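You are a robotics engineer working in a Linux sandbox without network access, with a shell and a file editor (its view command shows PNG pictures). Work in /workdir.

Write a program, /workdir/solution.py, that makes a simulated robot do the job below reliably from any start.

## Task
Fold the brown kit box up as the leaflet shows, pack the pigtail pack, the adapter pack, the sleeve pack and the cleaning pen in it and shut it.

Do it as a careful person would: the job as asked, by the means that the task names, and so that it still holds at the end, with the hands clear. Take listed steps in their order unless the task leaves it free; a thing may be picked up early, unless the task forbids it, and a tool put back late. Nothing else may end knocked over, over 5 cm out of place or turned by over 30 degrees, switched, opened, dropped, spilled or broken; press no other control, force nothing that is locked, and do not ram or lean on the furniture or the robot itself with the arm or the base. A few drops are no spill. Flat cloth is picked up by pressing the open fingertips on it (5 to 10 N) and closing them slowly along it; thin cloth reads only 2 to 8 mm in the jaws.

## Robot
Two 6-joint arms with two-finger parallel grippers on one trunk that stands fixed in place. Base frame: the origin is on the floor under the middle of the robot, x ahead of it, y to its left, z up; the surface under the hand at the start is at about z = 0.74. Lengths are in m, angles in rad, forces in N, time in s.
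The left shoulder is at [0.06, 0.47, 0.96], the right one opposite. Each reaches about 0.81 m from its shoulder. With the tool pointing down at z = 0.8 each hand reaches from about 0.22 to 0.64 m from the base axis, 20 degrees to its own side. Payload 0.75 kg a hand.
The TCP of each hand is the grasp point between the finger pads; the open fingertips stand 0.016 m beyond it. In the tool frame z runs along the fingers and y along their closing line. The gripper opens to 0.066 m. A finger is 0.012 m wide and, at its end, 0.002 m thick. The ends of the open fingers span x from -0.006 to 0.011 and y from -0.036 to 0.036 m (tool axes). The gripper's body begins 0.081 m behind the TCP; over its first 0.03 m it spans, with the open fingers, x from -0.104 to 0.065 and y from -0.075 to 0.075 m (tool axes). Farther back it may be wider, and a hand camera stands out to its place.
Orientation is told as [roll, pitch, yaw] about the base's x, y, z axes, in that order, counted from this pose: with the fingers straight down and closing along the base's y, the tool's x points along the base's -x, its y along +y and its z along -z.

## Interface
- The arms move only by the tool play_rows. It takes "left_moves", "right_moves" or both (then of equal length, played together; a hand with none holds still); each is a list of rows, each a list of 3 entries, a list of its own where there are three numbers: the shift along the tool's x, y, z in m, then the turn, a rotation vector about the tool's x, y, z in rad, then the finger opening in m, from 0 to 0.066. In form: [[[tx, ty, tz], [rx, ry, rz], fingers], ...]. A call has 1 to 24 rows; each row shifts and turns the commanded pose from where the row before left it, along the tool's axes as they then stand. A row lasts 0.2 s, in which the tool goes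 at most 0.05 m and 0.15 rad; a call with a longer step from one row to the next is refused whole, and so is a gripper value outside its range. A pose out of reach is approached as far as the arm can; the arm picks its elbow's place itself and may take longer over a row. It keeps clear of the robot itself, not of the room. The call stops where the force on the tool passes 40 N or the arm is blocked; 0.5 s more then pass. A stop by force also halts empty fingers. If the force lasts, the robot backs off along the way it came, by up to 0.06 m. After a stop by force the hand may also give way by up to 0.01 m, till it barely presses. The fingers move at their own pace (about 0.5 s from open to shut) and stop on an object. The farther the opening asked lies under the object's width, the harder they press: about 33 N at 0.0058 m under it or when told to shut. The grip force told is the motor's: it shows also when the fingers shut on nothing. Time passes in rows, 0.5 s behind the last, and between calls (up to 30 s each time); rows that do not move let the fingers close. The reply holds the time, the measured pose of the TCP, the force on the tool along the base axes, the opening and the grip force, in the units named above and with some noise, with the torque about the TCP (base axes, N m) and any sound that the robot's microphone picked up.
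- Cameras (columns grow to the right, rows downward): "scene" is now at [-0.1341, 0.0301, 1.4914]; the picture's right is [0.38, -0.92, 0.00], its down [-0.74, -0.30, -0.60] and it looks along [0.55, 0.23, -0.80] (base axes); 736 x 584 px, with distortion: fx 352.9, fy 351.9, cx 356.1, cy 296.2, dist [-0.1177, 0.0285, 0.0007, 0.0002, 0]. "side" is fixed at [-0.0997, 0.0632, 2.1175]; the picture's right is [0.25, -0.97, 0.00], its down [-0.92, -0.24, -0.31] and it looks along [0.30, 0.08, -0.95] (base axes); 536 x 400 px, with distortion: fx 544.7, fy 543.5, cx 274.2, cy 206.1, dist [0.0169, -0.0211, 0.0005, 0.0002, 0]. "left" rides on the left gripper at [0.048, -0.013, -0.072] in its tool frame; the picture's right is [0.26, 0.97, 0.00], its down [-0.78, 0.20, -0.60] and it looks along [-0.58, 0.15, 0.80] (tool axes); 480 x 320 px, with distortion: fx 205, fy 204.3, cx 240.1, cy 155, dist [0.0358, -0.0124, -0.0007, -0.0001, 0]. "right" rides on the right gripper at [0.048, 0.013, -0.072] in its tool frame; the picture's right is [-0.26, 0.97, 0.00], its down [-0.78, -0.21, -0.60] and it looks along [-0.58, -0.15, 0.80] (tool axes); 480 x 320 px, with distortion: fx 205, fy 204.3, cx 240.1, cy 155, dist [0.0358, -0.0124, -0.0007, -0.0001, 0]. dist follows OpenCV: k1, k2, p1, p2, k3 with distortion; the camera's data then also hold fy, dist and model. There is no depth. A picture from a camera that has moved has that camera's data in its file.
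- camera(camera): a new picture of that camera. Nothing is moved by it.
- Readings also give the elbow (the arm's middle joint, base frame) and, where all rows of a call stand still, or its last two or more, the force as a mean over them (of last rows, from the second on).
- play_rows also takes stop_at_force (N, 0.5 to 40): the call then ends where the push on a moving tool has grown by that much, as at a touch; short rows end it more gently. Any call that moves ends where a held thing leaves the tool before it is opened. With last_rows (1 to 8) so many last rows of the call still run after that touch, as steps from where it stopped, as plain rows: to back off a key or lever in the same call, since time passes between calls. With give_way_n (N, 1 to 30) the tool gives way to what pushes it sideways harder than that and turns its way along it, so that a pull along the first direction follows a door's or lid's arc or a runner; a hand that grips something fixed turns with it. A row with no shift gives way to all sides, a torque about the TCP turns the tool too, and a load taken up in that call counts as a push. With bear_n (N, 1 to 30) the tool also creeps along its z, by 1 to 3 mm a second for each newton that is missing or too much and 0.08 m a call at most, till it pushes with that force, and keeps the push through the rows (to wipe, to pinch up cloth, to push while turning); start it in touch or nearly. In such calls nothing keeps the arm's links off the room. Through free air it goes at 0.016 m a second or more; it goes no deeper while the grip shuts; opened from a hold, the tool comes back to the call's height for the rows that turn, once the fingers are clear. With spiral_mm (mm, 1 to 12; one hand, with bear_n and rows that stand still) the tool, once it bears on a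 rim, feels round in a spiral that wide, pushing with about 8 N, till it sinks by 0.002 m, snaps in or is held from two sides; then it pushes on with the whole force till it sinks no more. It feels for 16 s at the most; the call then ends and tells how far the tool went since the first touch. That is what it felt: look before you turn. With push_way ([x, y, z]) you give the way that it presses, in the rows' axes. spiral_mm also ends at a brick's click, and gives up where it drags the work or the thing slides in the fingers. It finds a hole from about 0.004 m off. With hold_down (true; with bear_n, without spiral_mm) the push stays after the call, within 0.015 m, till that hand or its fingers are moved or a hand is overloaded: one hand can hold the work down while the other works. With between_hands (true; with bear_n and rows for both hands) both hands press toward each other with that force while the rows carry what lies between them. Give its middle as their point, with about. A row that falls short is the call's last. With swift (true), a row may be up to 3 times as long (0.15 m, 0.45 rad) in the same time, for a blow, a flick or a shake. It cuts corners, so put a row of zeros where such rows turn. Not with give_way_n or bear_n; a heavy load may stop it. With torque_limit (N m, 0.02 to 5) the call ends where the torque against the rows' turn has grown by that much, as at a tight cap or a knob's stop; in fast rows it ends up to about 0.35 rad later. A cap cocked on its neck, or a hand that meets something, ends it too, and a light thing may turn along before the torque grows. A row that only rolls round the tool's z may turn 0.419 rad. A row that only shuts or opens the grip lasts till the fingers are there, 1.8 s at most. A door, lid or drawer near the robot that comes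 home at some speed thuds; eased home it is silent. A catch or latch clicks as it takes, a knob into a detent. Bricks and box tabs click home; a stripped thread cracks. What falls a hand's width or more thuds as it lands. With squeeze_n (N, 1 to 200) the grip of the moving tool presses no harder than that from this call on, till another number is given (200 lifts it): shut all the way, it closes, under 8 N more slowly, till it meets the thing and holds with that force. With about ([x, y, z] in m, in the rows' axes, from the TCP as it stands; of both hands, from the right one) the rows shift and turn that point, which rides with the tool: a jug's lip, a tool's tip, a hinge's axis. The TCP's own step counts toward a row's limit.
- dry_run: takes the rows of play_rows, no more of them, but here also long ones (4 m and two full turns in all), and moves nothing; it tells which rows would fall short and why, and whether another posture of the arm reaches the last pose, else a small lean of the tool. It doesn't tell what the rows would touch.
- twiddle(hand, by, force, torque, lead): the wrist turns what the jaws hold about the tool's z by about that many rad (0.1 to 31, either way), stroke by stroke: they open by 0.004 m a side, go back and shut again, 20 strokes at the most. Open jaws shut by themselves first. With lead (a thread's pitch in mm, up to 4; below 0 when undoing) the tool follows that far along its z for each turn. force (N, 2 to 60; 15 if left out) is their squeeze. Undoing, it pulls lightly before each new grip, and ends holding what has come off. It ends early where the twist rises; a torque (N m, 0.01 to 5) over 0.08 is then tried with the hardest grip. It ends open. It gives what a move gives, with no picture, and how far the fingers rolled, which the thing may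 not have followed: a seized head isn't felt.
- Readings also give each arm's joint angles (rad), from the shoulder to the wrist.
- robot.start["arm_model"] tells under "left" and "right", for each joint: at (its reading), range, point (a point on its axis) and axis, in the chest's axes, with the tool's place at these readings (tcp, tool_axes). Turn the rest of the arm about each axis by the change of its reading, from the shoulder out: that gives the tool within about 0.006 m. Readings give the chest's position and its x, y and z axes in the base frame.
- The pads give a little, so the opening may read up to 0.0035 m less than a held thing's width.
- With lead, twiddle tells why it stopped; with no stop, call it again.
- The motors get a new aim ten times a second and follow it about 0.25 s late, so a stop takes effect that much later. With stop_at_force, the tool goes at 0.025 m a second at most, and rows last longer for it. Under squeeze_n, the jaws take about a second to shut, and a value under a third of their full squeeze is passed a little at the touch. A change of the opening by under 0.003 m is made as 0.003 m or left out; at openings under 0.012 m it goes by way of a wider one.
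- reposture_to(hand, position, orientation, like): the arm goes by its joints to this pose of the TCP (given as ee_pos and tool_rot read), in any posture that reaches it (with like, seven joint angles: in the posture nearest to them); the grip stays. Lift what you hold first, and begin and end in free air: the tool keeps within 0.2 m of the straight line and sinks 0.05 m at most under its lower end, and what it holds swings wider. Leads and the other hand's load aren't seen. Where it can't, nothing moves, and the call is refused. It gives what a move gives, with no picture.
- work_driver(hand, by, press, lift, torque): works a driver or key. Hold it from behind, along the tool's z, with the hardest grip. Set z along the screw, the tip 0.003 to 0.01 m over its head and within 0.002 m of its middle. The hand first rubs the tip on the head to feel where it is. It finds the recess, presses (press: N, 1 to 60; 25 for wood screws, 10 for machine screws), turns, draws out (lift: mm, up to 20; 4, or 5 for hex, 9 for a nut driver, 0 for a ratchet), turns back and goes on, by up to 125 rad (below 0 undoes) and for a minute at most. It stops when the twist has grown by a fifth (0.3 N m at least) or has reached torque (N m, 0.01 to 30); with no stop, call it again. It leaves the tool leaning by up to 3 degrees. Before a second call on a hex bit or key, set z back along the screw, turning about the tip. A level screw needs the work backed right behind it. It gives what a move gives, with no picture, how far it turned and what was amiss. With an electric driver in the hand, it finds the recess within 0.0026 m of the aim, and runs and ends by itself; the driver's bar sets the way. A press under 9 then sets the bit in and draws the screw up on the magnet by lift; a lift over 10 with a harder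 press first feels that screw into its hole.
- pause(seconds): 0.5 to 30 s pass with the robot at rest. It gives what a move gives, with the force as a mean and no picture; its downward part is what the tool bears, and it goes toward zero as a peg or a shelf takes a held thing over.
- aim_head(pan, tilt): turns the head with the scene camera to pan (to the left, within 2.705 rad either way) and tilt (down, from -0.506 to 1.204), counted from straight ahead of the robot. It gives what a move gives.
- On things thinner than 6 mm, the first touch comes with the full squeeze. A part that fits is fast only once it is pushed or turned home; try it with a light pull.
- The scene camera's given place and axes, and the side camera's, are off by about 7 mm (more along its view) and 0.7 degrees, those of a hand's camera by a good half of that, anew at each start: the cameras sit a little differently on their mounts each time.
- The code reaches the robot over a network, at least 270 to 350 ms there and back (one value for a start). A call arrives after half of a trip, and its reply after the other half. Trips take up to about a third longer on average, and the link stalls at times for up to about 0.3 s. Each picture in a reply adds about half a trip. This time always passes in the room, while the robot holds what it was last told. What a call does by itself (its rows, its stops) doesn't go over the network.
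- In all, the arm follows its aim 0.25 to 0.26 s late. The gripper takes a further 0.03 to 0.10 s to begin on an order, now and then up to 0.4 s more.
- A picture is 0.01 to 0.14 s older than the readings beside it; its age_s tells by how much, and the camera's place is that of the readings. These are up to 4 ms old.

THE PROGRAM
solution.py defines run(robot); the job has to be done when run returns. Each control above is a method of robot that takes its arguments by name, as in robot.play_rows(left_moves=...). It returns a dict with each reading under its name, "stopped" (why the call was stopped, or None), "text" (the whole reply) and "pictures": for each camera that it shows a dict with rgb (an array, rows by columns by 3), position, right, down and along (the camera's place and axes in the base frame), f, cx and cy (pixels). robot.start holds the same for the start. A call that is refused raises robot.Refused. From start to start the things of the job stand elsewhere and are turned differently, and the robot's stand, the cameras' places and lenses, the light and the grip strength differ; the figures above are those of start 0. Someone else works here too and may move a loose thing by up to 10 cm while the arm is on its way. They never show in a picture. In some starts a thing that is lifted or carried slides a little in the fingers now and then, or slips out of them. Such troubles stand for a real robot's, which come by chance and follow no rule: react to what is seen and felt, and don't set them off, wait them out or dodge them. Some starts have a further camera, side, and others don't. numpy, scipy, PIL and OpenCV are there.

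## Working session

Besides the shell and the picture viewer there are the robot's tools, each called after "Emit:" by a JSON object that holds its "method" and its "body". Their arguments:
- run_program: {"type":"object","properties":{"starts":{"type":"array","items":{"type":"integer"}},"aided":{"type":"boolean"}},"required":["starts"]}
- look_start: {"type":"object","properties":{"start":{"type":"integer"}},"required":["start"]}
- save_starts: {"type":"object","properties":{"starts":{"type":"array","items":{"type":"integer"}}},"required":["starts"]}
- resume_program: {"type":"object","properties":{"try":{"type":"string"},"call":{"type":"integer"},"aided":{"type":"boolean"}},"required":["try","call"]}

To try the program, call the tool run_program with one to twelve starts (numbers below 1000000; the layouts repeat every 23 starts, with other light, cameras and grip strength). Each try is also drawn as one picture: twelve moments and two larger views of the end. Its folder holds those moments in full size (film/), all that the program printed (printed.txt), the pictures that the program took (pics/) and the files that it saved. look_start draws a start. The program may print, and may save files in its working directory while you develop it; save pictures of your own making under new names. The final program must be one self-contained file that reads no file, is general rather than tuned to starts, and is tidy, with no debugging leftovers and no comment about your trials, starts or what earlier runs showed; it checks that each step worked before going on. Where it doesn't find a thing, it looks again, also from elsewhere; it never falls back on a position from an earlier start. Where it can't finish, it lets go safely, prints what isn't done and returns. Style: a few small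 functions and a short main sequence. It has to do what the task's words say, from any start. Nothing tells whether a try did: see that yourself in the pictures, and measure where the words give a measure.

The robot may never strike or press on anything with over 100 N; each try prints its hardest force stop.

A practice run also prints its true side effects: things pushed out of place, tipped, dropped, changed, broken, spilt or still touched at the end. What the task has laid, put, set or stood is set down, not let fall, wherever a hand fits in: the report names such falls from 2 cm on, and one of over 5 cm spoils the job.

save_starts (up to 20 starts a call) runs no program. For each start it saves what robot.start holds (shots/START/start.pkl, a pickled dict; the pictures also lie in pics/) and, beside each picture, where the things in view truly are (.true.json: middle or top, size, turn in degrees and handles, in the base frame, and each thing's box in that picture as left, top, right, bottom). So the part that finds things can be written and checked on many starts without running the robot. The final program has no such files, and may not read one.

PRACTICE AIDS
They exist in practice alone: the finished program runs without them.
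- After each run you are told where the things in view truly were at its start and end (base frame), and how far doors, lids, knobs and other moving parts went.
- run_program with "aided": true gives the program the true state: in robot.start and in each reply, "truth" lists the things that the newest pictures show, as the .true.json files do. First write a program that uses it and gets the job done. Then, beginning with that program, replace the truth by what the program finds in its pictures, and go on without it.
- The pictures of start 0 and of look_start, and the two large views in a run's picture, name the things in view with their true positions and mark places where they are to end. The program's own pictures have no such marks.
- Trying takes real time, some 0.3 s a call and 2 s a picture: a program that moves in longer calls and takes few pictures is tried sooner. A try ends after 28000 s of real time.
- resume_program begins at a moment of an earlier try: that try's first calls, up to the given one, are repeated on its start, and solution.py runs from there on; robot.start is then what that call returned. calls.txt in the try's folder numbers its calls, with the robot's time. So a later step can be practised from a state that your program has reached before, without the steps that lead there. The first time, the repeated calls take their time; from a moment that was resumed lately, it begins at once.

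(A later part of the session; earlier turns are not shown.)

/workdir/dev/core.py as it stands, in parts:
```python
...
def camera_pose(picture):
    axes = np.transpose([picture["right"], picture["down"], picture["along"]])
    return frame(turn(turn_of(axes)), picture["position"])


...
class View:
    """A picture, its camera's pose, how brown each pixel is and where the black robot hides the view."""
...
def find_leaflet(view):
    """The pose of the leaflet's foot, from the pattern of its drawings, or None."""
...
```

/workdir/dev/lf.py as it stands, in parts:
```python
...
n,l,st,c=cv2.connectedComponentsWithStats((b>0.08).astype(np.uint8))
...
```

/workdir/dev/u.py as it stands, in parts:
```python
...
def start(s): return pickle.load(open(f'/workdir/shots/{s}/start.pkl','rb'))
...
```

```bash
cd /workdir; for n in 12 24 26 27 28 30 36 38; do echo "#### e$n"; cat dev/e$n.py; done
```

```text
#### e12
def aside(rig,arm): rig.go(arm,raised(arm.goal,85),parked(arm))
def shift(rig,x,y,*loose):
    for _ in range(3):
        if np.hypot(rig.box[0,3]-x,rig.box[1,3]-y)<.005: return
        slide(rig,{rig.left:((0,0),tool())},frame(rig.box[:3,:3],(x,y,TABLE)))
        aside(rig,rig.left); locate(rig,*loose)
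def trial(rig,L,R):
    locate(rig)
    fold_up(rig,L,'far side',53.2,132,90,20)
    aside(rig,L); let_go(rig,R); aside(rig,R); locate(rig,'far side')
    shift(rig,.398,.195,'far side')
    hold(rig,R,0,-72,20); locate(rig,'far side')
    fold_up(rig,L,'near side',53.2,132,90,-20)
    aside(rig,L); let_go(rig,R); aside(rig,R); locate(rig,'far side','near side')
    shift(rig,.36,.195,'far side','near side')
    hold(rig,R,0,-178,14)
    locate(rig,'near side','far side')
    save_rig(rig,'sides')
    for sy in (-1,1):
        for sx in (-1,1):
            fold_ear(rig,L,sx,sy)
    aside(rig,L); let_go(rig,R); aside(rig,R); locate(rig,'near side','far side')
    save_rig(rig,'ears')
#### e24
def trial(rig,L,R):
    global MUTE
    for sy in (1,-1):
        for sx in (-1,1):
            fold_ear(rig,L,sx,sy,170 if sy>0 else 122)
    MUTE=('LBe','RBe')
    let_go(rig,R); aside(rig,R)
    save_rig(rig,'ears')
    crease_apex(rig)
    drag_hold(rig,.36,.115); locate(rig)
    save_rig(rig,'near')
    roll_front(rig,R)
    aside(rig,R); let_go(rig,L); aside(rig,L);snap(rig,'end',R)
    save_rig(rig,'rolled')
#### e26
MUTE=('LBe','RBe')
def trial(rig,L,R):
    roll_front(rig)
    park(rig);snap(rig,'end',R)
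    save_rig(rig,'rolled')
#### e27
MUTE=('LBe','RBe')
def trial(rig,L,R):
    rig.folds.update({'near side':89,'far side':89,'near front ear':90,'far front ear':90,'front wall':90,'wall top':85,'inner wall':95})
    locate(rig)
    rot=tool(90,10,-90)
    hop(rig,L,spot(rig.box,(0,-85,66),rot),0,100); snap(rig,'over',L)
    for f in (6,12,18,25):
        press(rig,L,spot(rig.box,(0,-85,57),rot),f); snap(rig,str(f),L); extra(rig)
    work(rig,L,[L.goal,spot(rig.box,(0,-85,70),rot)],4); snap(rig,'off',L); extra(rig)
    park(rig); locate(rig)
    save_rig(rig,'tray')
#### e28
MUTE=('LBe','RBe','LFe','RFe','Ls','Rs','FW','WT','IW')
def trial(rig,L,R):
    rig.folds.update({'near back ear':92,'far back ear':92})
    rig.packed=set(); rig.leaflet=find_leaflet(rig.look()); find_items(rig)
    drag_hold(rig,.35,.055); let_go(rig,L); aside(rig,L); locate(rig)
    for _ in range(8):
        if not rig.items: break
        name=max(rig.items,key=lambda n:rig.items[n][1])
        ok=carry(rig,name,slots(rig,name)); debug(name,ok); locate(rig)
        if ok: rig.packed.add(name); del rig.items[name]
        else: find_items(rig)
    park(rig); things(rig); locate(rig)
    save_rig(rig,'packed')
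#### e30
MUTE=('LBe','RBe','LFe','RFe','Ls','Rs','FW','WT','IW')
def hold_lid(rig,x,y=218):
    R=rig.right; rot=tool(70,35,80)
    hop(rig,R,spot(rig.box,(x,y,16),rot),0,85); press(rig,R,spot(rig.box,(x,y,6),rot),18)
def trial(rig,L,R):
    drag(rig,R,.39,-.11); let_go(rig,R)
    for s,name in ((-1,'near wing'),(1,'far wing')):
        hold_lid(rig,-35*s); drag(rig,R,.365-.022*s,-.11); locate(rig)
        lift_edge(rig,L,crease_frame(rig,name,10*s),43.2,tool(90*s))
        push_over(rig,L,crease_frame(rig,name,28*s),43.2,tool(90*s,30,-90*s),178); rig.folds[name]=92
        aside(rig,L); let_go(rig,R); snap(rig,name,L)
    hold_lid(rig,0,200); locate(rig)
    lift_edge(rig,L,crease_frame(rig,'flap',0),44.2,tool(-90))
    push_over(rig,L,crease_frame(rig,'flap',0),44.2,tool(-90),115,(25,45)); rig.folds['flap']=58
    aside(rig,L); locate(rig,'flap','far wing','near wing')
    save_rig(rig,'wings')
#### e36
MUTE=('LBe','RBe','LFe','RFe','Ls','Rs','FW','WT','IW')
def hold_lid(rig,x,y=218):
    R=rig.right; rot=tool(70,35,80)
    hop(rig,R,spot(rig.box,(x,y,16),rot),0,85); press(rig,R,spot(rig.box,(x,y,6),rot),18)
def on_lid(rig,back,lid,point):
    return 1000*place(panel_poses(np.eye(4),{'back wall':back,'lid':lid})['lid'],np.divide(point,1000))
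def trial(rig,L,R):
    rig.folds.update({'flap':53,'far wing':54,'near wing':99})
    let_go(rig,R)
    hold_lid(rig,-35); drag(rig,R,.35,-.10); brace(rig,R,crease_frame(rig,'far wing',0)); locate(rig)
    base=crease_frame(rig,'far wing',15)
    hop(rig,L,finger(base,tool(90,30,-90),56,20).pose,OPEN)
    push_over(rig,L,base,43.2,tool(90,30,-90),178); rig.folds['far wing']=98
    aside(rig,L); let_go(rig,R)
    rot=tool(0,35,90)
    hop(rig,R,spot(rig.box,(0,-90,86),rot),0,110); locate(rig); work(rig,R,[spot(rig.box,(0,-89,66),rot)],8); press(rig,R,spot(rig.box,(0,-89,57),rot),15); snap(rig,'R',R)
    slide(rig,{L:((0,230),tool(0,20,-90))},rig.box@hinge(Z,np.array([0,-.088,0]),-1.3*turn_of(rig.box[:3,:3])[2])); aside(rig,L); locate(rig); locate(rig)
    def at(a,lean,up=0):
        return spot(rig.box,on_lid(rig,a,0,(-83.5,245,22+up)),turn(X*np.radians(a))@turn(Y*np.radians(10))@tool(-90,lean-a,90))
    hop(rig,L,at(0,-15,30),.04,100); work(rig,L,[at(0,-15)],10); L.grip=0; rig.move({L:[L.goal]},wait=4,squeeze_n=8); snap(rig,'pinched',L)
    work(rig,L,[at(a,np.interp(a,(0,40),(-15,20))) for a in (5,10,20,30,40,50,60,66,50,40,30,20)],12,wait=1)
    L.grip=.03; rig.move({L:[L.goal]},wait=3,squeeze_n=200); snap(rig,'open',L)
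    rig.go(L,backed(L.goal,.06)); 
    hop(rig,L,spot(rig.box,(0,375,20),tool(0,52,-90)),0,140); snap(rig,'behind',L)
    save_rig(rig,'raised')
    def push(t,f=1.5):
        back=min(.88*t,90); d=np.interp(t,(60,180),(145,135))
        p=on_lid(rig,back,t-back,(0,144.5+d,-2-24*np.tan(np.radians(max(0,60-t)))))
        return pushing(spot(rig.box,p,tool(0,np.interp(t,(30,70,130,170),(52,58,55,44)),-90)),rig.box,f*np.array([0,-sin(t),cos(t)]))
    work(rig,L,[spot(rig.box,(0,305,20),tool(0,52,-90))],10); snap(rig,'under',L)
    work(rig,L,[push(t) for t in (25,35,45,60)],12,wait=1); snap(rig,'60',L)
    work(rig,L,[push(t) for t in (70,80,90,100,110,120,130,140)],12,wait=1); snap(rig,'140',L)
    work(rig,R,[R.goal,spot(rig.box,(0,-110,70),rot),spot(rig.box,(0,-160,90),tool(0,50,90))],8)
    work(rig,L,[push(150)],12,wait=1)
    snap(rig,'ajar',L,cams=('scene','right'))
    save_rig(rig,'ajar')
#### e38
MUTE=('LBe','RBe','LFe','RFe','Ls','Rs','FW','WT','IW','Lw','Rw')
def on_panel(name,point,back,lid,flap=0):
    return 1000*place(panel_poses(np.eye(4),{'back wall':back,'lid':lid,'flap':flap})[name],np.divide(point,1000))
def trial(rig,L,R):
    C=('scene','left','right')
    let_go(rig,R); rot=tool(0,44,90)
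    work(rig,R,[raised(R.goal,70),spot(rig.box,(0,-89,68),rot)],8); press(rig,R,spot(rig.box,(0,-89,58),rot),9); snap(rig,'R',R)
    def push(t,f=1.5,gap=2):
        back=min(.88*t,90); d=145
        p=on_panel('lid',(-35,144.5+d,-gap-24*np.tan(np.radians(max(0,60-t)))),back,t-back)
        return pushing(spot(rig.box,p,tool(0,np.interp(t,(30,70,130,160),(52,60,58,50)),-90)),rig.box,f*np.array([0,-sin(t),cos(t)]))
    work(rig,L,[spot(rig.box,(-30,305,20),tool(0,52,-90))]+[push(t) for t in (25,35,45,60,70,80,90,100,110,120,130,140,147)],12,wait=1); snap(rig,'147',L,cams=C)
    work(rig,R,[R.goal,spot(rig.box,(0,-91,70),rot)],4,wait=1); snap(rig,'R up',R); work(rig,R,[spot(rig.box,(0,-110,76),rot),spot(rig.box,(0,-160,90),rot)],8)
    work(rig,L,[push(153),push(158)],10,wait=1); snap(rig,'158',L,cams=C); save_rig(rig,'ajar'); stay(rig)
    def straddle(lid,flap,up=0,r=30):
        p,q=on_panel('lid',(25,292,-1-up),90,lid),on_panel('flap',(25,318.3+r,-1-up),90,lid,flap)
        w=np.linalg.norm(p-q); lean=np.degrees(np.arctan2((p-q)[2],(p-q)[1]))
        return Mark(spot(rig.box,(p+q)/2,tool(0,lean,90)),grip=w/1000)
    rig.go(R,spot(rig.box,(25,-160,150),tool(0,25,90)),frame(position=(0,-.01,.03))@straddle(68,55).pose,grip=straddle(68,55).grip)
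    work(rig,R,[straddle(69,55)],6,wait=1); snap(rig,'on flap',R,cams=C)
    back=tool(90,35,-90)
    work(rig,L,[push(158,0),push(158,0,25)],8); snap(rig,'L off',R,cams=C)
    rig.go(L,frame(position=(0,.09,0))@L.goal,spot(rig.box,(20,125,110),back),spot(rig.box,(20,118,45),back),grip=.06)
    work(rig,L,[spot(rig.box,(20,102,42),back)],6,wait=1); snap(rig,'behind',L,cams=C)
    save_rig(rig,'backed'); stay(rig)
    for lid,flap in((70,72),(71,90),(72,108),(76,108),(80,104)):
        work(rig,R,[straddle(lid,flap,r=30 if lid<80 else 22)],4,wait=1); snap(rig,str((lid,flap)),R,cams=C); stay(rig)
    def down(lid,lean,w,f=2): return pushing(spot(rig.box,on_panel('lid',(25,292,-1),90,lid),tool(0,lean,90),w/2),rig.box,(0,0,-f),w/1000)
    for m in (down(81,25,42),down(84,10,42),down(87,0,40),down(90,0,36),down(90,0,36,8)):
        work(rig,R,[m],4,wait=1); snap(rig,'down',R,cams=C)
    save_rig(rig,'tucked')
    for h in (70,110):
        work(rig,R,[R.goal,raised(R.goal,h)],5,wait=1); snap(rig,'off',R,cams=C)
    work(rig,L,[L.goal,spot(rig.box,(20,125,45),back),spot(rig.box,(20,125,110),back)],10); snap(rig,'L off',R,cams=C)
    rig.robot.pause(seconds=10); snap(rig,'later',L,cams=C)
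```

View /workdir/dev/layouts.png

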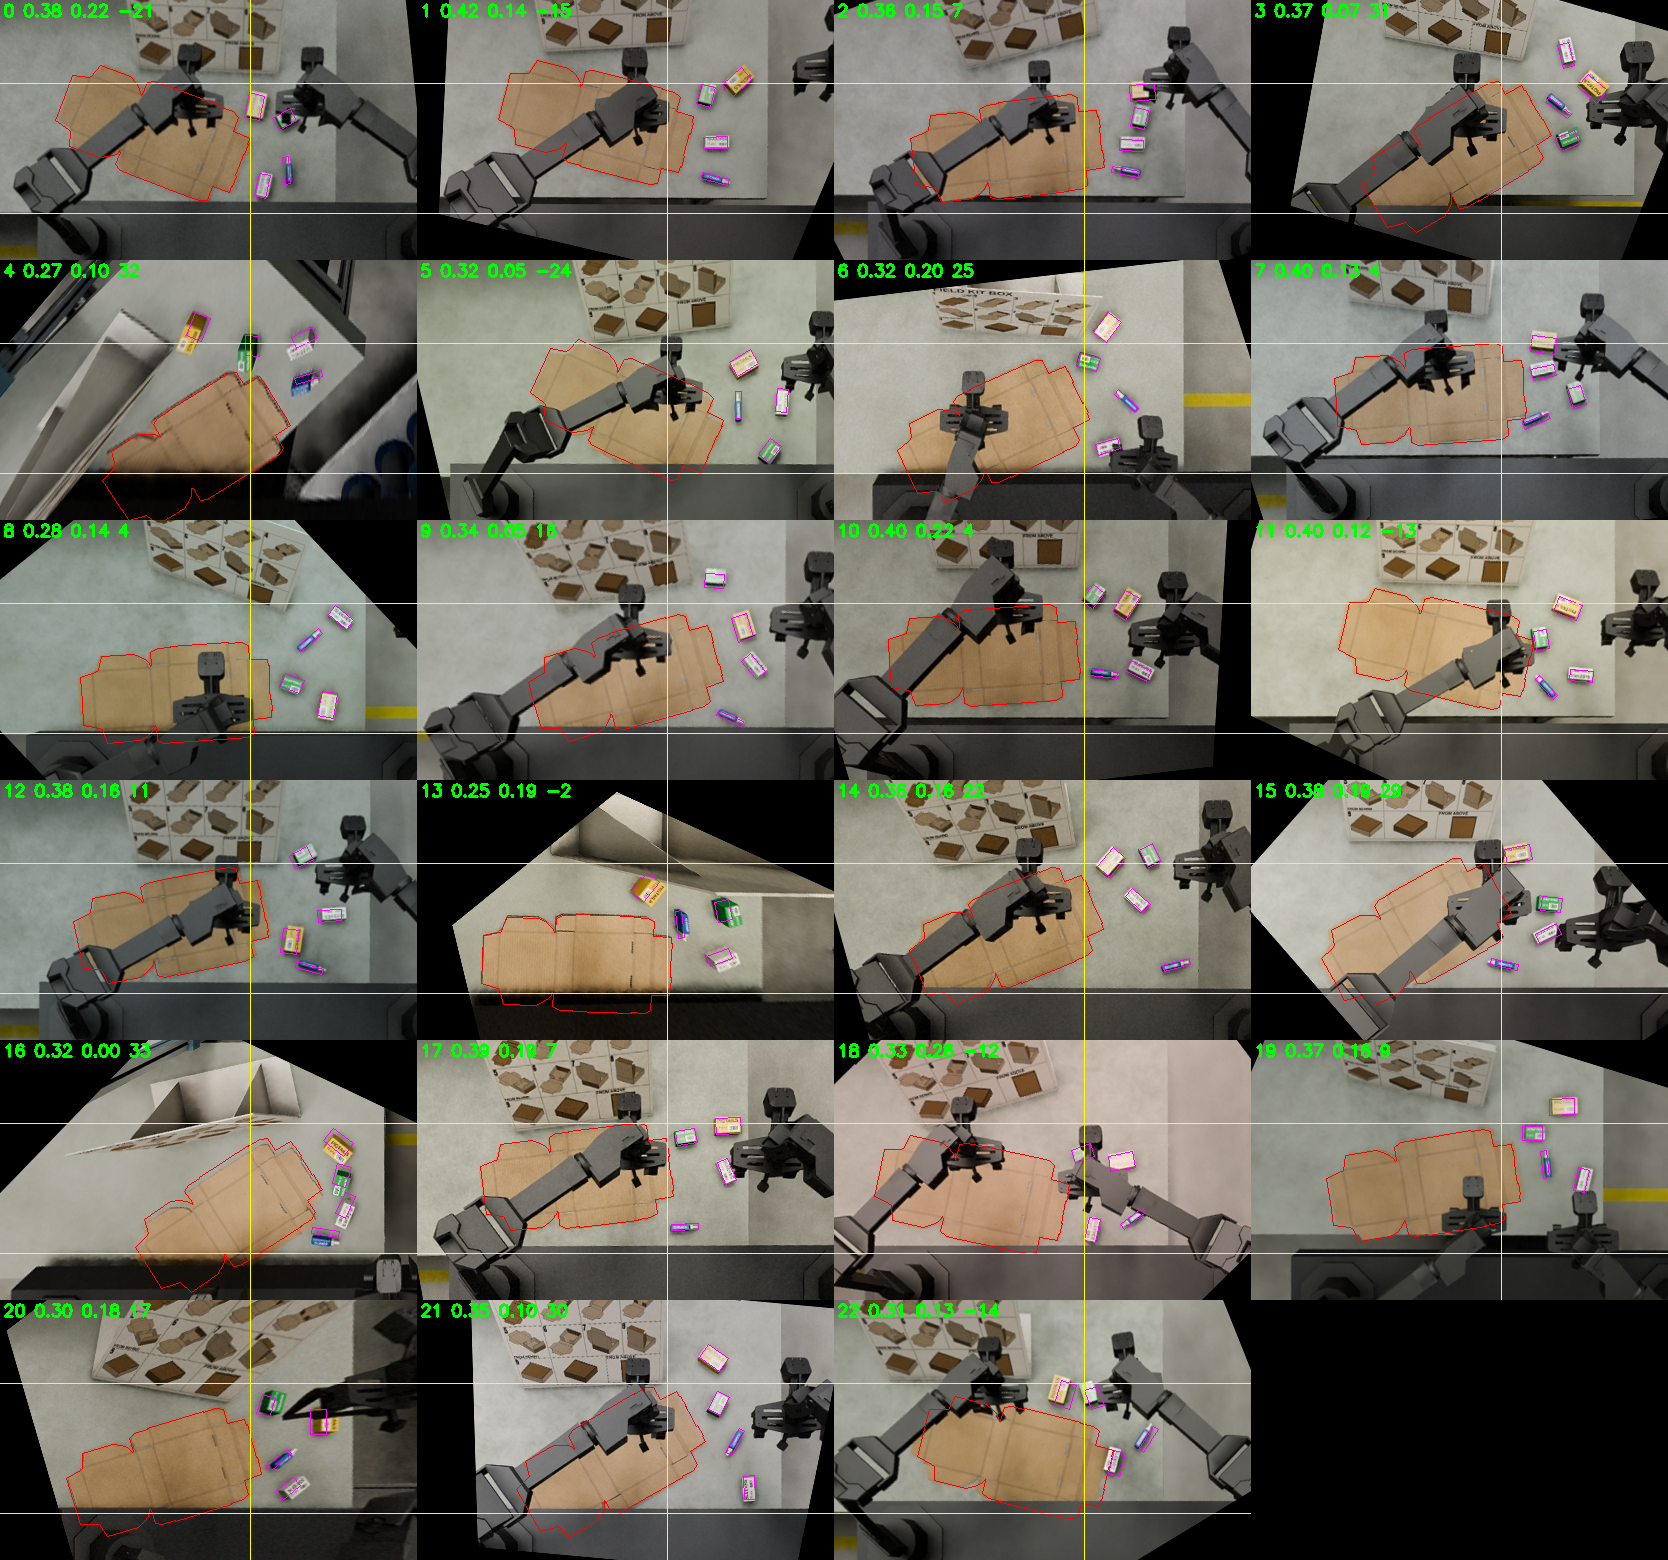

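```bash
cd /workdir; python3 -c "
import json
d=json.load(open('dev/lay.json'))
print(type(d), len(d))
x=d[0] if isinstance(d,list) else list(d.values())[0]
print(json.dumps(x)[:1500])
"; cat dev/lay.py; ls shots; ls runs | tail -30; cat dev/it.py; cat dev/sheet.py
```

```text
<class 'dict'> 23
{"brown kit box": [0.378, 0.22, -21.0], "pigtail pack": [0.481, -0.012, -12.0], "adapter pack": [0.443, -0.103, 118.0], "sleeve pack": [0.244, -0.035, -13.0], "cleaning pen": [0.29, -0.108, 3.0]}
from u import *
from core import *
ims=[]
for s in range(23):
    S=start(s); T=truth(s)
    cell=0.003; xs=np.arange(0.80,0.02,-cell); ys=np.arange(0.75,-0.5,-cell)
    G=np.stack([*np.meshgrid(xs,ys,indexing='ij'),np.full((len(xs),len(ys)),.74)],-1)
    p=S['pictures'].get('side',S['pictures']['scene'])
    uv=proj(p,G).astype(np.float32); im=cv2.remap(p['rgb'][...,::-1].copy(),uv[...,0],uv[...,1],1)
    px=lambda P:np.c_[(ys[0]-P[:,1])/cell,(xs[0]-P[:,0])/cell].round().astype(np.int32)
    b=T['brown kit box']; box=on_table(*b['centre'][:2],np.radians(b['yaw']))
    cv2.polylines(im,[px(place(box,np.c_[OUTLINE,0*OUTLINE[:,0]]))],True,(0,0,255),1)
    for n in ('pigtail pack','adapter pack','sleeve pack','cleaning pen'):
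        if n in T:
            t=T[n]; c=np.array([[1,1,0],[1,-1,0],[-1,-1,0],[-1,1,0]])*np.array(t['size'])/2
            cv2.polylines(im,[px(place(on_table(*t['centre'][:2],np.radians(t['yaw'])),c))],True,(255,0,255),1)
    for y in (0,): cv2.polylines(im,[px(np.array([[0,y],[.8,y]]))],False,(0,255,255),1)
    for x in (.16,.55): cv2.polylines(im,[px(np.array([[x,-.5],[x,.75]]))],False,(0,255,255),1)
    cv2.putText(im,'%d %.2f %.2f %d'%(s,*b['centre'][:2],b['yaw']),(3,16),0,.55,(0,255,0),2); ims.append(im)
cv2.imwrite('a.png',grid(ims,4))
0
1
10
11
12
13
14
15
16
17
18
19
2
20
21
22
3
4
5
6
7
8
9
050_start7
051_start7
052_start7
053_start7
054_start7
055_start7
056_start7
057_start7
058_start7
059_start7
060_start7
061_start7
062_start7
063_start7
064_start7
065_start7
066_start7
067_start7
068_start7
069_start7
070_start7
071_start7
072_start7
073_start7
074_start7
075_start7
076_start7
077_start7
078_start7
079_start7
import sys,time; sys.path.insert(0,'/workdir/dev')
from core import *
import core,u
core.debug=lambda *a:None
ims=[]
for s in map(int,sys.argv[1:]):
    st=u.start(s); T=u.truth(s); p=st['pictures']['scene']; v=View(p,camera_pose(p))
    b=T['brown kit box']; box=on_table(*b['centre'][:2],np.radians(b['yaw']))
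    t=time.time(); rig=type('R',(),dict(box=box,folds={}))(); o=[]
    core.debug=lambda *a:None; rig.leaflet=find_leaflet(v); core.debug=lambda *a:None
    if rig.leaflet is None: rig.leaflet=on_table(2,2,0)
    m=clutter(rig,v); P=Plan(v,m); ims.append(cv2.resize((v.rgb[...,::-1]*(1-.4*m[...,None]*(1,1,0))).astype(np.uint8),(330,262),interpolation=cv2.INTER_AREA))
    P.find(ITEMS)
    for n in ITEMS:
        f=P.fits[n]+[(0,np.zeros(3))]*2; c=np.array(T[n]['centre'][:2]); a=np.radians(T[n]['yaw'])
        if 'pen' in n: c=c-0.01*np.array([np.cos(a),np.sin(a)])
        o.append('%.2f/%.2f %4.0f %4.0f %3.0f'%(f[0][0],f[1][0],*(1000*(f[0][1][:2]-c)),(np.degrees(f[0][1][2]-a)+90)%180-90))
    print('%2d'%s,' | '.join(o),'%.1fs'%(time.time()-t))
cv2.imwrite('/workdir/dev/a.png',u.grid(ims,5))
import sys,glob,cv2
from u import grid
run=glob.glob('/workdir/runs/%s*'%sys.argv[1])[0]
ims=[]
for a in sys.argv[3:]:
    n,*crop=a.split(':')
    f=glob.glob(f'{run}/pics/{n}*.png') or glob.glob(f'{run}/film/{n}*.png'); im=cv2.imread(f[0])
    if crop:
        x,y,w,h=map(int,crop[0].split(',')); im=cv2.resize(im[y:y+h,x:x+w],(480,int(480*h/w)),interpolation=cv2.INTER_CUBIC)
    ims.append(im)
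cv2.imwrite('/workdir/dev/a.png',grid(ims,int(sys.argv[2])))
```

```bash
cd /workdir; cat dev/lf.py; cat dev/u.py; python3 - <<'E'
import json
d=json.load(open('/workdir/dev/lay.json'))
for k,v in d.items(): print(k, *['%s(%.2f,%.2f,%d)'%(n[:3],*p) for n,p in v.items()])
E
```

```text
import sys,json,pickle; sys.path.insert(0,'/workdir/dev')
from core import *
p=json.load(open('runs/058_start7/pics/313_scene.json')); p['rgb']=cv2.imread('runs/058_start7/pics/313_scene.png')[...,::-1].copy()
d=pickle.load(open('dev/tray7.pkl','rb')); v=View(p,camera_pose(p)@d['rest']['head_error'])
px=np.array([(207,192),(370,215.5),(205,64),(384,77)])
def pts(x,uv):
    uv=np.array(uv,float); return place(on_table(*x[:3]),np.stack([uv[...,1]*np.sin(x[3]),-uv[...,0],uv[...,1]*np.cos(x[3])],-1))
f=least_squares(lambda x:(v.project(pts(x,[(-x[4]/2,0),(x[4]/2,0),(-x[4]/2,x[5]),(x[4]/2,x[5])]))-px).ravel(),[.6,.2,0,.3,.4,.3]); print(f.x,f.fun); x=f.x
uv=np.stack(np.meshgrid(np.arange(-.25,.25,.001),np.arange(.35,-.03,-.001)),-1); q=v.project(pts(x,uv)).astype(np.float32)
im=cv2.remap(p['rgb'],q[...,0],q[...,1],cv2.INTER_CUBIC); b=sample(v.brown,q)
n,l,st,c=cv2.connectedComponentsWithStats((b>0.08).astype(np.uint8))
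for s,k in zip(st[1:],c[1:]):
    if s[4]>300: print(round(k[0]-250),round(350-k[1]),s[2:])
cv2.imwrite('dev/a.png',np.hstack([im[...,::-1],cv2.cvtColor(np.clip(b*800,0,255).astype(np.uint8),cv2.COLOR_GRAY2BGR)]))
import json,pickle,numpy as np,cv2,glob,sys
np.set_printoptions(suppress=True,linewidth=200,precision=4)
def proj(p,P):
    q=(P-p['position'])@np.array([p['right'],p['down'],p['along']]).T
    x,y=q[...,0]/q[...,2],q[...,1]/q[...,2]; k1,k2,p1,p2,k3=p['dist']; r=x*x+y*y; f=1+k1*r+k2*r*r
    return np.stack([(x*f+2*p1*x*y+p2*(r+2*x*x))*p['f']+p['cx'],(y*f+p1*(r+2*y*y)+2*p2*x*y)*p['fy']+p['cy']],-1)
def ray(p,uv):
    K=np.array([[p['f'],0,p['cx']],[0,p['fy'],p['cy']],[0,0,1]])
    x,y=cv2.undistortPoints(np.array([[uv]],float),K,np.array(p['dist']))[0,0]
    d=x*np.array(p['right'])+y*np.array(p['down'])+p['along']; return d/np.linalg.norm(d)
def tri(obs):
    A=np.zeros((3,3));b=np.zeros(3)
    for p,uv in obs:
        d=ray(p,uv);M=np.eye(3)-np.outer(d,d);A+=M;b+=M@p['position']
    return np.linalg.solve(A,b)
def start(s): return pickle.load(open(f'/workdir/shots/{s}/start.pkl','rb'))
def truth(s):
    T={}
    for f in glob.glob(f'/workdir/shots/{s}/pics/*.true.json'):
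        for t in json.load(open(f))['things']: T[t['name']]=t
    return T
def grid(ims,n):
    ims=list(ims)
    h=max(i.shape[0] for i in ims);w=max(i.shape[1] for i in ims)
    ims=[cv2.copyMakeBorder(i,0,h-i.shape[0],0,w-i.shape[1],0) for i in ims]
    while len(ims)%n: ims.append(ims[0]*0)
    return np.vstack([np.hstack(ims[i:i+n]) for i in range(0,len(ims),n)])
COL=[(0,0,220),(0,150,0),(220,0,0),(180,180,0),(180,0,180),(0,170,220),(0,0,0)]
def plot(Y,Y2=None,w=800,h=260,title=''):
    Y=np.array(Y,float).reshape(len(Y),-1); al=Y if Y2 is None else np.r_[Y,Y2]
    lo,hi=al.min(),al.max(); im=np.full((h,w,3),255,np.uint8)
    fy=lambda v:(h-10-(v-lo)/(hi-lo+1e-9)*(h-20))
    st=10**np.floor(np.log10((hi-lo)/2+1e-9)); st*=1 if (hi-lo)/st<8 else 2
    for v in np.arange(np.ceil(lo/st)*st,hi,st): cv2.line(im,(0,int(fy(v))),(w,int(fy(v))),(220,220,220)); cv2.putText(im,'%g'%round(v,3),(0,int(fy(v))),0,.4,(0,0,0))
    X=30+np.arange(len(Y))*(w-40)/len(Y)
    for Z,t in((Y,2),(Y2,1)):
        if Z is None: continue
        for i in range(Z.shape[1]): cv2.polylines(im,[np.c_[X,fy(Z[:,i])].astype(np.int32)],False,COL[i],t,cv2.LINE_AA)
    cv2.putText(im,title,(40,14),0,.5,(0,0,0)); return im
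def moves(run):
    f=open(f'/workdir/runs/{run}/moves.pkl','rb'); out=[]
    while True:
        try: out.append(pickle.load(f))
        except EOFError: return out
0 bro(0.38,0.22,-21) pig(0.48,-0.01,-12) ada(0.44,-0.10,118) sle(0.24,-0.04,-13) cle(0.29,-0.11,3)
1 bro(0.42,0.14,-15) pig(0.56,-0.21,132) ada(0.51,-0.12,-15) sle(0.37,-0.14,-89) cle(0.26,-0.14,-105)
2 bro(0.36,0.15,7) pig(0.52,-0.17,-86) ada(0.45,-0.17,168) sle(0.36,-0.14,-91) cle(0.28,-0.12,79)
3 bro(0.37,0.07,31) pig(0.54,-0.27,49) ada(0.38,-0.20,112) sle(0.64,-0.19,-166) cle(0.48,-0.17,-128)
4 bro(0.27,0.10,32) pig(0.60,0.16,158) ada(0.54,-0.01,178) sle(0.57,-0.16,116) cle(0.45,-0.17,-73)
5 bro(0.32,0.05,-24) pig(0.49,-0.23,-60) ada(0.23,-0.31,-36) sle(0.38,-0.34,175) cle(0.37,-0.21,2)
6 bro(0.32,0.20,25) pig(0.60,-0.07,142) ada(0.49,-0.01,74) sle(0.24,-0.07,107) cle(0.38,-0.13,47)
7 bro(0.40,0.13,4) pig(0.55,-0.13,83) ada(0.39,-0.23,18) sle(0.46,-0.13,102) cle(0.32,-0.10,-67)
8 bro(0.28,0.14,4) pig(0.25,-0.23,170) ada(0.31,-0.13,-109) sle(0.51,-0.27,-128) cle(0.44,-0.18,-49)
9 bro(0.34,0.05,16) pig(0.48,-0.23,-162) ada(0.62,-0.14,86) sle(0.36,-0.26,-140) cle(0.21,-0.19,-113)
10 bro(0.40,0.22,4) pig(0.55,-0.12,-32) ada(0.57,-0.03,-37) sle(0.35,-0.16,-117) cle(0.34,-0.06,-97)
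11 bro(0.40,0.12,-13) pig(0.54,-0.20,69) ada(0.44,-0.12,9) sle(0.33,-0.24,85) cle(0.30,-0.14,42)
12 bro(0.38,0.16,11) pig(0.32,-0.12,172) ada(0.57,-0.15,118) sle(0.39,-0.24,94) cle(0.24,-0.18,-106)
13 bro(0.25,0.19,-2) pig(0.48,0.07,141) ada(0.41,-0.17,13) sle(0.27,-0.16,-69) cle(0.37,-0.04,-175)
14 bro(0.36,0.16,22) pig(0.55,-0.08,-41) ada(0.57,-0.20,-153) sle(0.44,-0.16,-132) cle(0.25,-0.28,-76)
15 bro(0.38,0.19,29) pig(0.58,-0.05,-79) ada(0.43,-0.15,-95) sle(0.34,-0.14,-64) cle(0.25,-0.01,79)
16 bro(0.32,0.00,33) pig(0.49,-0.26,-128) ada(0.40,-0.27,164) sle(0.31,-0.28,156) cle(0.23,-0.23,-98)
17 bro(0.39,0.19,7) pig(0.54,-0.18,-88) ada(0.51,-0.06,-81) sle(0.41,-0.18,-158) cle(0.24,-0.05,-89)
18 bro(0.33,0.26,-12) pig(0.44,-0.11,100) ada(0.46,0.00,-71) sle(0.23,-0.02,168) cle(0.27,-0.15,127)
19 bro(0.37,0.16,9) pig(0.60,-0.18,-88) ada(0.52,-0.09,-91) sle(0.38,-0.24,167) cle(0.43,-0.13,6)
20 bro(0.30,0.18,17) pig(0.44,-0.20,178) ada(0.48,-0.05,163) sle(0.23,-0.11,-51) cle(0.32,-0.09,-51)
21 bro(0.35,0.10,30) pig(0.63,-0.14,-125) ada(0.49,-0.15,-27) sle(0.24,-0.25,4) cle(0.38,-0.20,151)
22 bro(0.31,0.13,-14) pig(0.52,0.06,-16) ada(0.51,-0.03,19) sle(0.31,-0.10,164) cle(0.38,-0.19,-33)
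```

```bash
cd /workdir/dev; cat > lf2.py <<'E'
import sys; sys.path.insert(0,'/workdir/dev')
from core import *
import core,u,json
out={}
for s in range(23):
    st=u.start(s); p=st['pictures']['scene']; v=View(p,camera_pose(p)); o=[]
    core.debug=lambda *a:o.append(a)
    l=find_leaflet(v); print(s,o[0][1:],np.array(p['position']).round(2),p['rgb'].shape,round(p['f']),st['head pan, tilt'] if 'head pan, tilt' in st else '')
    out[s]=o[0][1].tolist()
json.dump(out,open('leaf.json','w'))
E
python3 lf2.py
```

```text
0 (array([0.59 , 0.139, 0.015]), np.float32(8.0)) [-0.13  0.03  1.49] (584, 736, 3) 353 [0.391, 0.929]
1 (array([ 0.691,  0.172, -0.06 ]), np.float32(5.3)) [-0.13  0.02  1.49] (584, 736, 3) 359 [0.208, 0.946]
2 (array([0.642, 0.12 , 0.33 ]), np.float32(5.6)) [-0.14 -0.01  1.48] (584, 736, 3) 350 [-0.091, 1.086]
3 (array([ 0.688,  0.154, -0.18 ]), np.float32(5.8)) [-0.12 -0.01  1.5 ] (584, 736, 3) 356 [-0.105, 0.777]
4 (array([0.38 , 0.345, 0.96 ]), np.float32(11.0)) [-0.14 -0.    1.48] (584, 736, 3) 349 [-0.052, 1.15]
5 (array([ 0.609, -0.008,  0.18 ]), np.float32(7.5)) [-0.13 -0.02  1.49] (584, 736, 3) 387 [-0.295, 0.956]
6 (array([ 0.609,  0.221, -0.18 ]), np.float32(9.0)) [-0.14  0.    1.48] (584, 736, 3) 389 [0.044, 1.052]
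7 (array([ 0.687,  0.266, -0.21 ]), np.float32(6.7)) [-0.12 -0.01  1.5 ] (584, 736, 3) 440 [-0.168, 0.846]
8 (array([ 0.595,  0.09 , -0.225]), np.float32(5.2)) [-0.12 -0.01  1.5 ] (584, 736, 3) 350 [-0.147, 0.817]
9 (array([0.587, 0.128, 0.105]), np.float32(6.1)) [-0.14 -0.02  1.48] (584, 736, 3) 361 [-0.311, 1.023]
10 (array([0.684, 0.21 , 0.015]), np.float32(7.1)) [-0.12  0.02  1.5 ] (584, 736, 3) 438 [0.253, 0.78]
11 (array([ 0.474,  0.143, -0.195]), np.float32(5.3)) [-0.12  0.01  1.5 ] (584, 736, 3) 351 [0.15, 0.784]
12 (array([0.53, 0.15, 0.06]), np.float32(6.3)) [-0.12  0.01  1.5 ] (584, 736, 3) 371 [0.066, 0.864]
13 (array([0.559, 0.124, 0.015]), np.float32(8.1)) [-0.13  0.03  1.49] (584, 736, 3) 386 [0.347, 0.906]
14 (array([0.564, 0.229, 0.135]), np.float32(7.0)) [-0.14 -0.    1.48] (584, 736, 3) 352 [-0.014, 1.124]
15 (array([0.62 , 0.217, 0.075]), np.float32(7.2)) [-0.14  0.01  1.48] (584, 736, 3) 438 [0.195, 1.018]
16 (array([0.684, 0.109, 0.075]), np.float32(5.9)) [-0.13  0.01  1.49] (584, 736, 3) 424 [0.084, 0.93]
17 (array([ 0.421,  0.424, -1.305]), np.float32(5.6)) [-0.12  0.    1.5 ] (584, 736, 3) 347 [0.035, 0.766]
18 (array([0.597, 0.274, 0.345]), np.float32(6.8)) [-0.13  0.03  1.49] (584, 736, 3) 345 [0.394, 0.902]
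19 (array([ 0.658,  0.267, -0.075]), np.float32(5.2)) [-0.13  0.01  1.49] (584, 736, 3) 347 [0.175, 0.899]
20 (array([ 0.545,  0.266, -0.15 ]), np.float32(9.2)) [-0.13  0.01  1.49] (584, 736, 3) 385 [0.152, 0.897]
21 (array([0.549, 0.21 , 0.18 ]), np.float32(6.1)) [-0.13 -0.01  1.5 ] (584, 736, 3) 343 [-0.178, 0.883]
22 (array([ 0.545,  0.349, -0.015]), np.float32(7.0)) [-0.14 -0.01  1.48] (584, 736, 3) 339 [-0.194, 1.059]
```

```bash
cd /workdir; ls runs/057_start7 | head -30; grep -n -A24 "^def lift_edge" runs/057_start7/solution.py; grep -v "^ *$" runs/057_start7/printed.txt | cut -c1-260 | head -40
```

```text
calls.txt
film
film.png
moves.pkl
pics
pinned.pkl
printed.txt
rolled.pkl
solution.py
766:def lift_edge(rig, arm, base, width, spin, angle=50, lean=8, clear=10):
767-    """Let one finger close on a flat panel's edge with a steady force and carry the edge up, so that the crease sets."""
768-    mark = partial(finger, base, spin, lean=lean)
769-    for attempt in range(4):
770-        hop(rig, arm, mark(width + clear, 9).pose, OPEN, 60 if attempt else 85)
771-        work(rig, arm, [mark(width + 9, 0, push=(0, 0, -4)), mark(width + 4, 0, push=(-1, 0, -4))], 3)
772-        rig.move({arm: [mark(width + 4, 0, push=(-4, 0, -3))._replace(grip=0)]}, wait=3, squeeze_n=4.5)
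773-        x, _, z = 1000 * place(np.linalg.solve(base, arm.pose), (0, arm.width / 2 * np.sign(tool(spin)[0, 1]), TIP))
774-        snap(rig, 'edge', arm, base)
775-        first = 1000 * arm.width
776-        arc = [mark(x + width * (cos(a) - 1), z + width * sin(a), push=(-np.interp(a, (0, 20), (4, 6)), 0, 0),
777-                    grip=np.interp(a, (0, 20), (first, 54)))._replace(grip=0) for a in np.linspace(0, angle, angle // 5 + 1)]
778-        held = rig.move({arm: arc[:3]}, 0.006) and rig.move({arm: arc[3:]}, 0.006, wait=1, squeeze_n=7) and arm.width > 0.03
779-        snap(rig, 'lifted %s' % held, arm, base)
780-        arm.grip = OPEN
781-        rig.move({arm: [arm.goal]}, wait=1, squeeze_n=200)
782-        if held:
783-            return work(rig, arm, [mark(width + 8, 28)], 10)
784-    raise Failed("a panel's edge could not be lifted")
785-
786-
787-def push_over(rig, arm, base, width, spin, angle, leans=(8, 8), grip=66):
788-    """Get a finger under a lifted panel and push it round its hinge."""
789-    mark = partial(finger, base, spin, grip=grip)
790-
 365 edge box [0.352, 0.122, 0.741] yaw 3.0 | IW=9 WT=57 FW=5 LFe=61 RFe=64 Rs=66 Ls=68 [50.6 -3.7  3.1] [ 4.5 -4.2 29.2] F [ 9. -4. -0.] w53.0 
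 369 lifted True box [0.353, 0.122, 0.741] yaw 3.0 | IW=7 WT=48 FW=48 LFe=66 RFe=66 Rs=65 Ls=64 [36.2 -3.6 31.1] [-3.  -4.3 53.6] F [ 5.  1. -5.] w45.2 
 380 pinned box [0.353, 0.122, 0.741] yaw 3.0 | WT=53 FW=90 IW=5 LFe=110 RFe=110 Rs=66 Ls=65 [-1.  -0.6 46.6] [-9.3 -0.7 59.5] F [ 0.  2. 15.] w15.3 
 393 side box [0.353, 0.123, 0.741] yaw 3.0 | WT=60 Ls=87 FW=88 IW=4 LFe=90 RFe=113 Rs=67 [-0.3 -0.9 45.9] [-8.5 -0.9 58.6] F [ 1. -1. 14.] w15.1 
 401 side box [0.353, 0.123, 0.741] yaw 3.0 | WT=78 Rs=88 FW=87 IW=6 LFe=89 RFe=89 Ls=88 [ 0.8 -0.9 43.1] [-7.2 -0.9 55.4] F [ 1.  1. 13.] w14.6 
saved pinned at time 401.1
 411 64 box [0.355, 0.119, 0.742] yaw 1.0 | WT=97 RFe=90 FW=89 IW=62 LFe=90 Rs=90 Ls=90 [19.2 -5.3 33.6] [-22.   -4.6  16.8] F [-9. -5.  4.] w44.5 
 414 right off box [0.356, 0.112, 0.742] yaw 0.0 | WT=96 RFe=90 IW=56 FW=89 LFe=90 Rs=90 Ls=90 [20.6 -7.3 32. ] [-20.3  -6.4  15.4] F [-6. -4.  3.] w44.2 
 418 squeezed box [0.355, 0.11, 0.743] yaw 1.0 tilt 1 | WT=73 RFe=90 IW=107 FW=90 LFe=90 Rs=88 Ls=88 BW=1 [16.5 -5.6 33.7] [ 2.1 -5.1 27.8] F [-6. -4.  5.] w15.6 
 421 lifted box [0.359, 0.105, 0.748] yaw 2.0 tilt 4 | WT=73 RFe=90 FW=90 IW=107 LFe=90 Rs=88 Ls=88 BW=4 [19.4 -1.1 42.8] [ 5.8 -0.8 37.1] F [ 2.  3. -2.] w14.8 
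 424 pressed box [0.352, 0.112, 0.742] yaw -1.0 | WT=75 RFe=90 IW=105 FW=90 LFe=90 Rs=89 Ls=89 [ 17.2 -12.5  31.4] [  2.5 -11.6  25.6] F [ 2.  0. 16.] w15.9 
 426 ease box [0.354, 0.112, 0.742] yaw 0.0 | WT=78 RFe=90 IW=103 FW=90 LFe=90 Rs=89 Ls=89 [ 16.9 -10.8  31.3] [  0.8 -10.3  24.9] F [ 1.  2. -2.] w17.4 
 429 ease box [0.354, 0.112, 0.742] yaw 0.0 | WT=78 RFe=90 IW=101 FW=90 LFe=90 Rs=89 Ls=89 [19.  -9.2 32.4] [ 0.2 -8.6 24.8] F [ 5.  3. -3.] w20.3 
 431 ease box [0.354, 0.112, 0.742] yaw 0.0 | WT=78 RFe=90 IW=101 FW=90 LFe=90 Rs=89 Ls=89 [20.6 -9.1 34.1] [-1.1 -8.4 25.2] F [ 3.  2. -2.] w23.4 
 434 ease box [0.354, 0.112, 0.742] yaw 0.0 | WT=78 RFe=90 IW=101 FW=90 LFe=90 Rs=89 Ls=89 [27.  -8.5 37. ] [-8.4 -7.2 22.7] F [ 3.  3. -4.] w38.2 
 441 left gone box [0.354, 0.112, 0.742] yaw 0.0 | WT=78 FW=90 IW=101 LFe=90 RFe=90 Ls=89 Rs=89 [  9.3 -58.   55.4] [ -6.6 -58.2  81. ] F [-0.  1. -2.] w30.2 
 448 end box [0.354, 0.112, 0.742] yaw 0.0 | Ls=89 Rs=89 [-114.3 -502.8  323. ] [-143.9 -443.8  323.3] F [-0. -0. -4.] w66.0 
saved rolled at time 448.5
```

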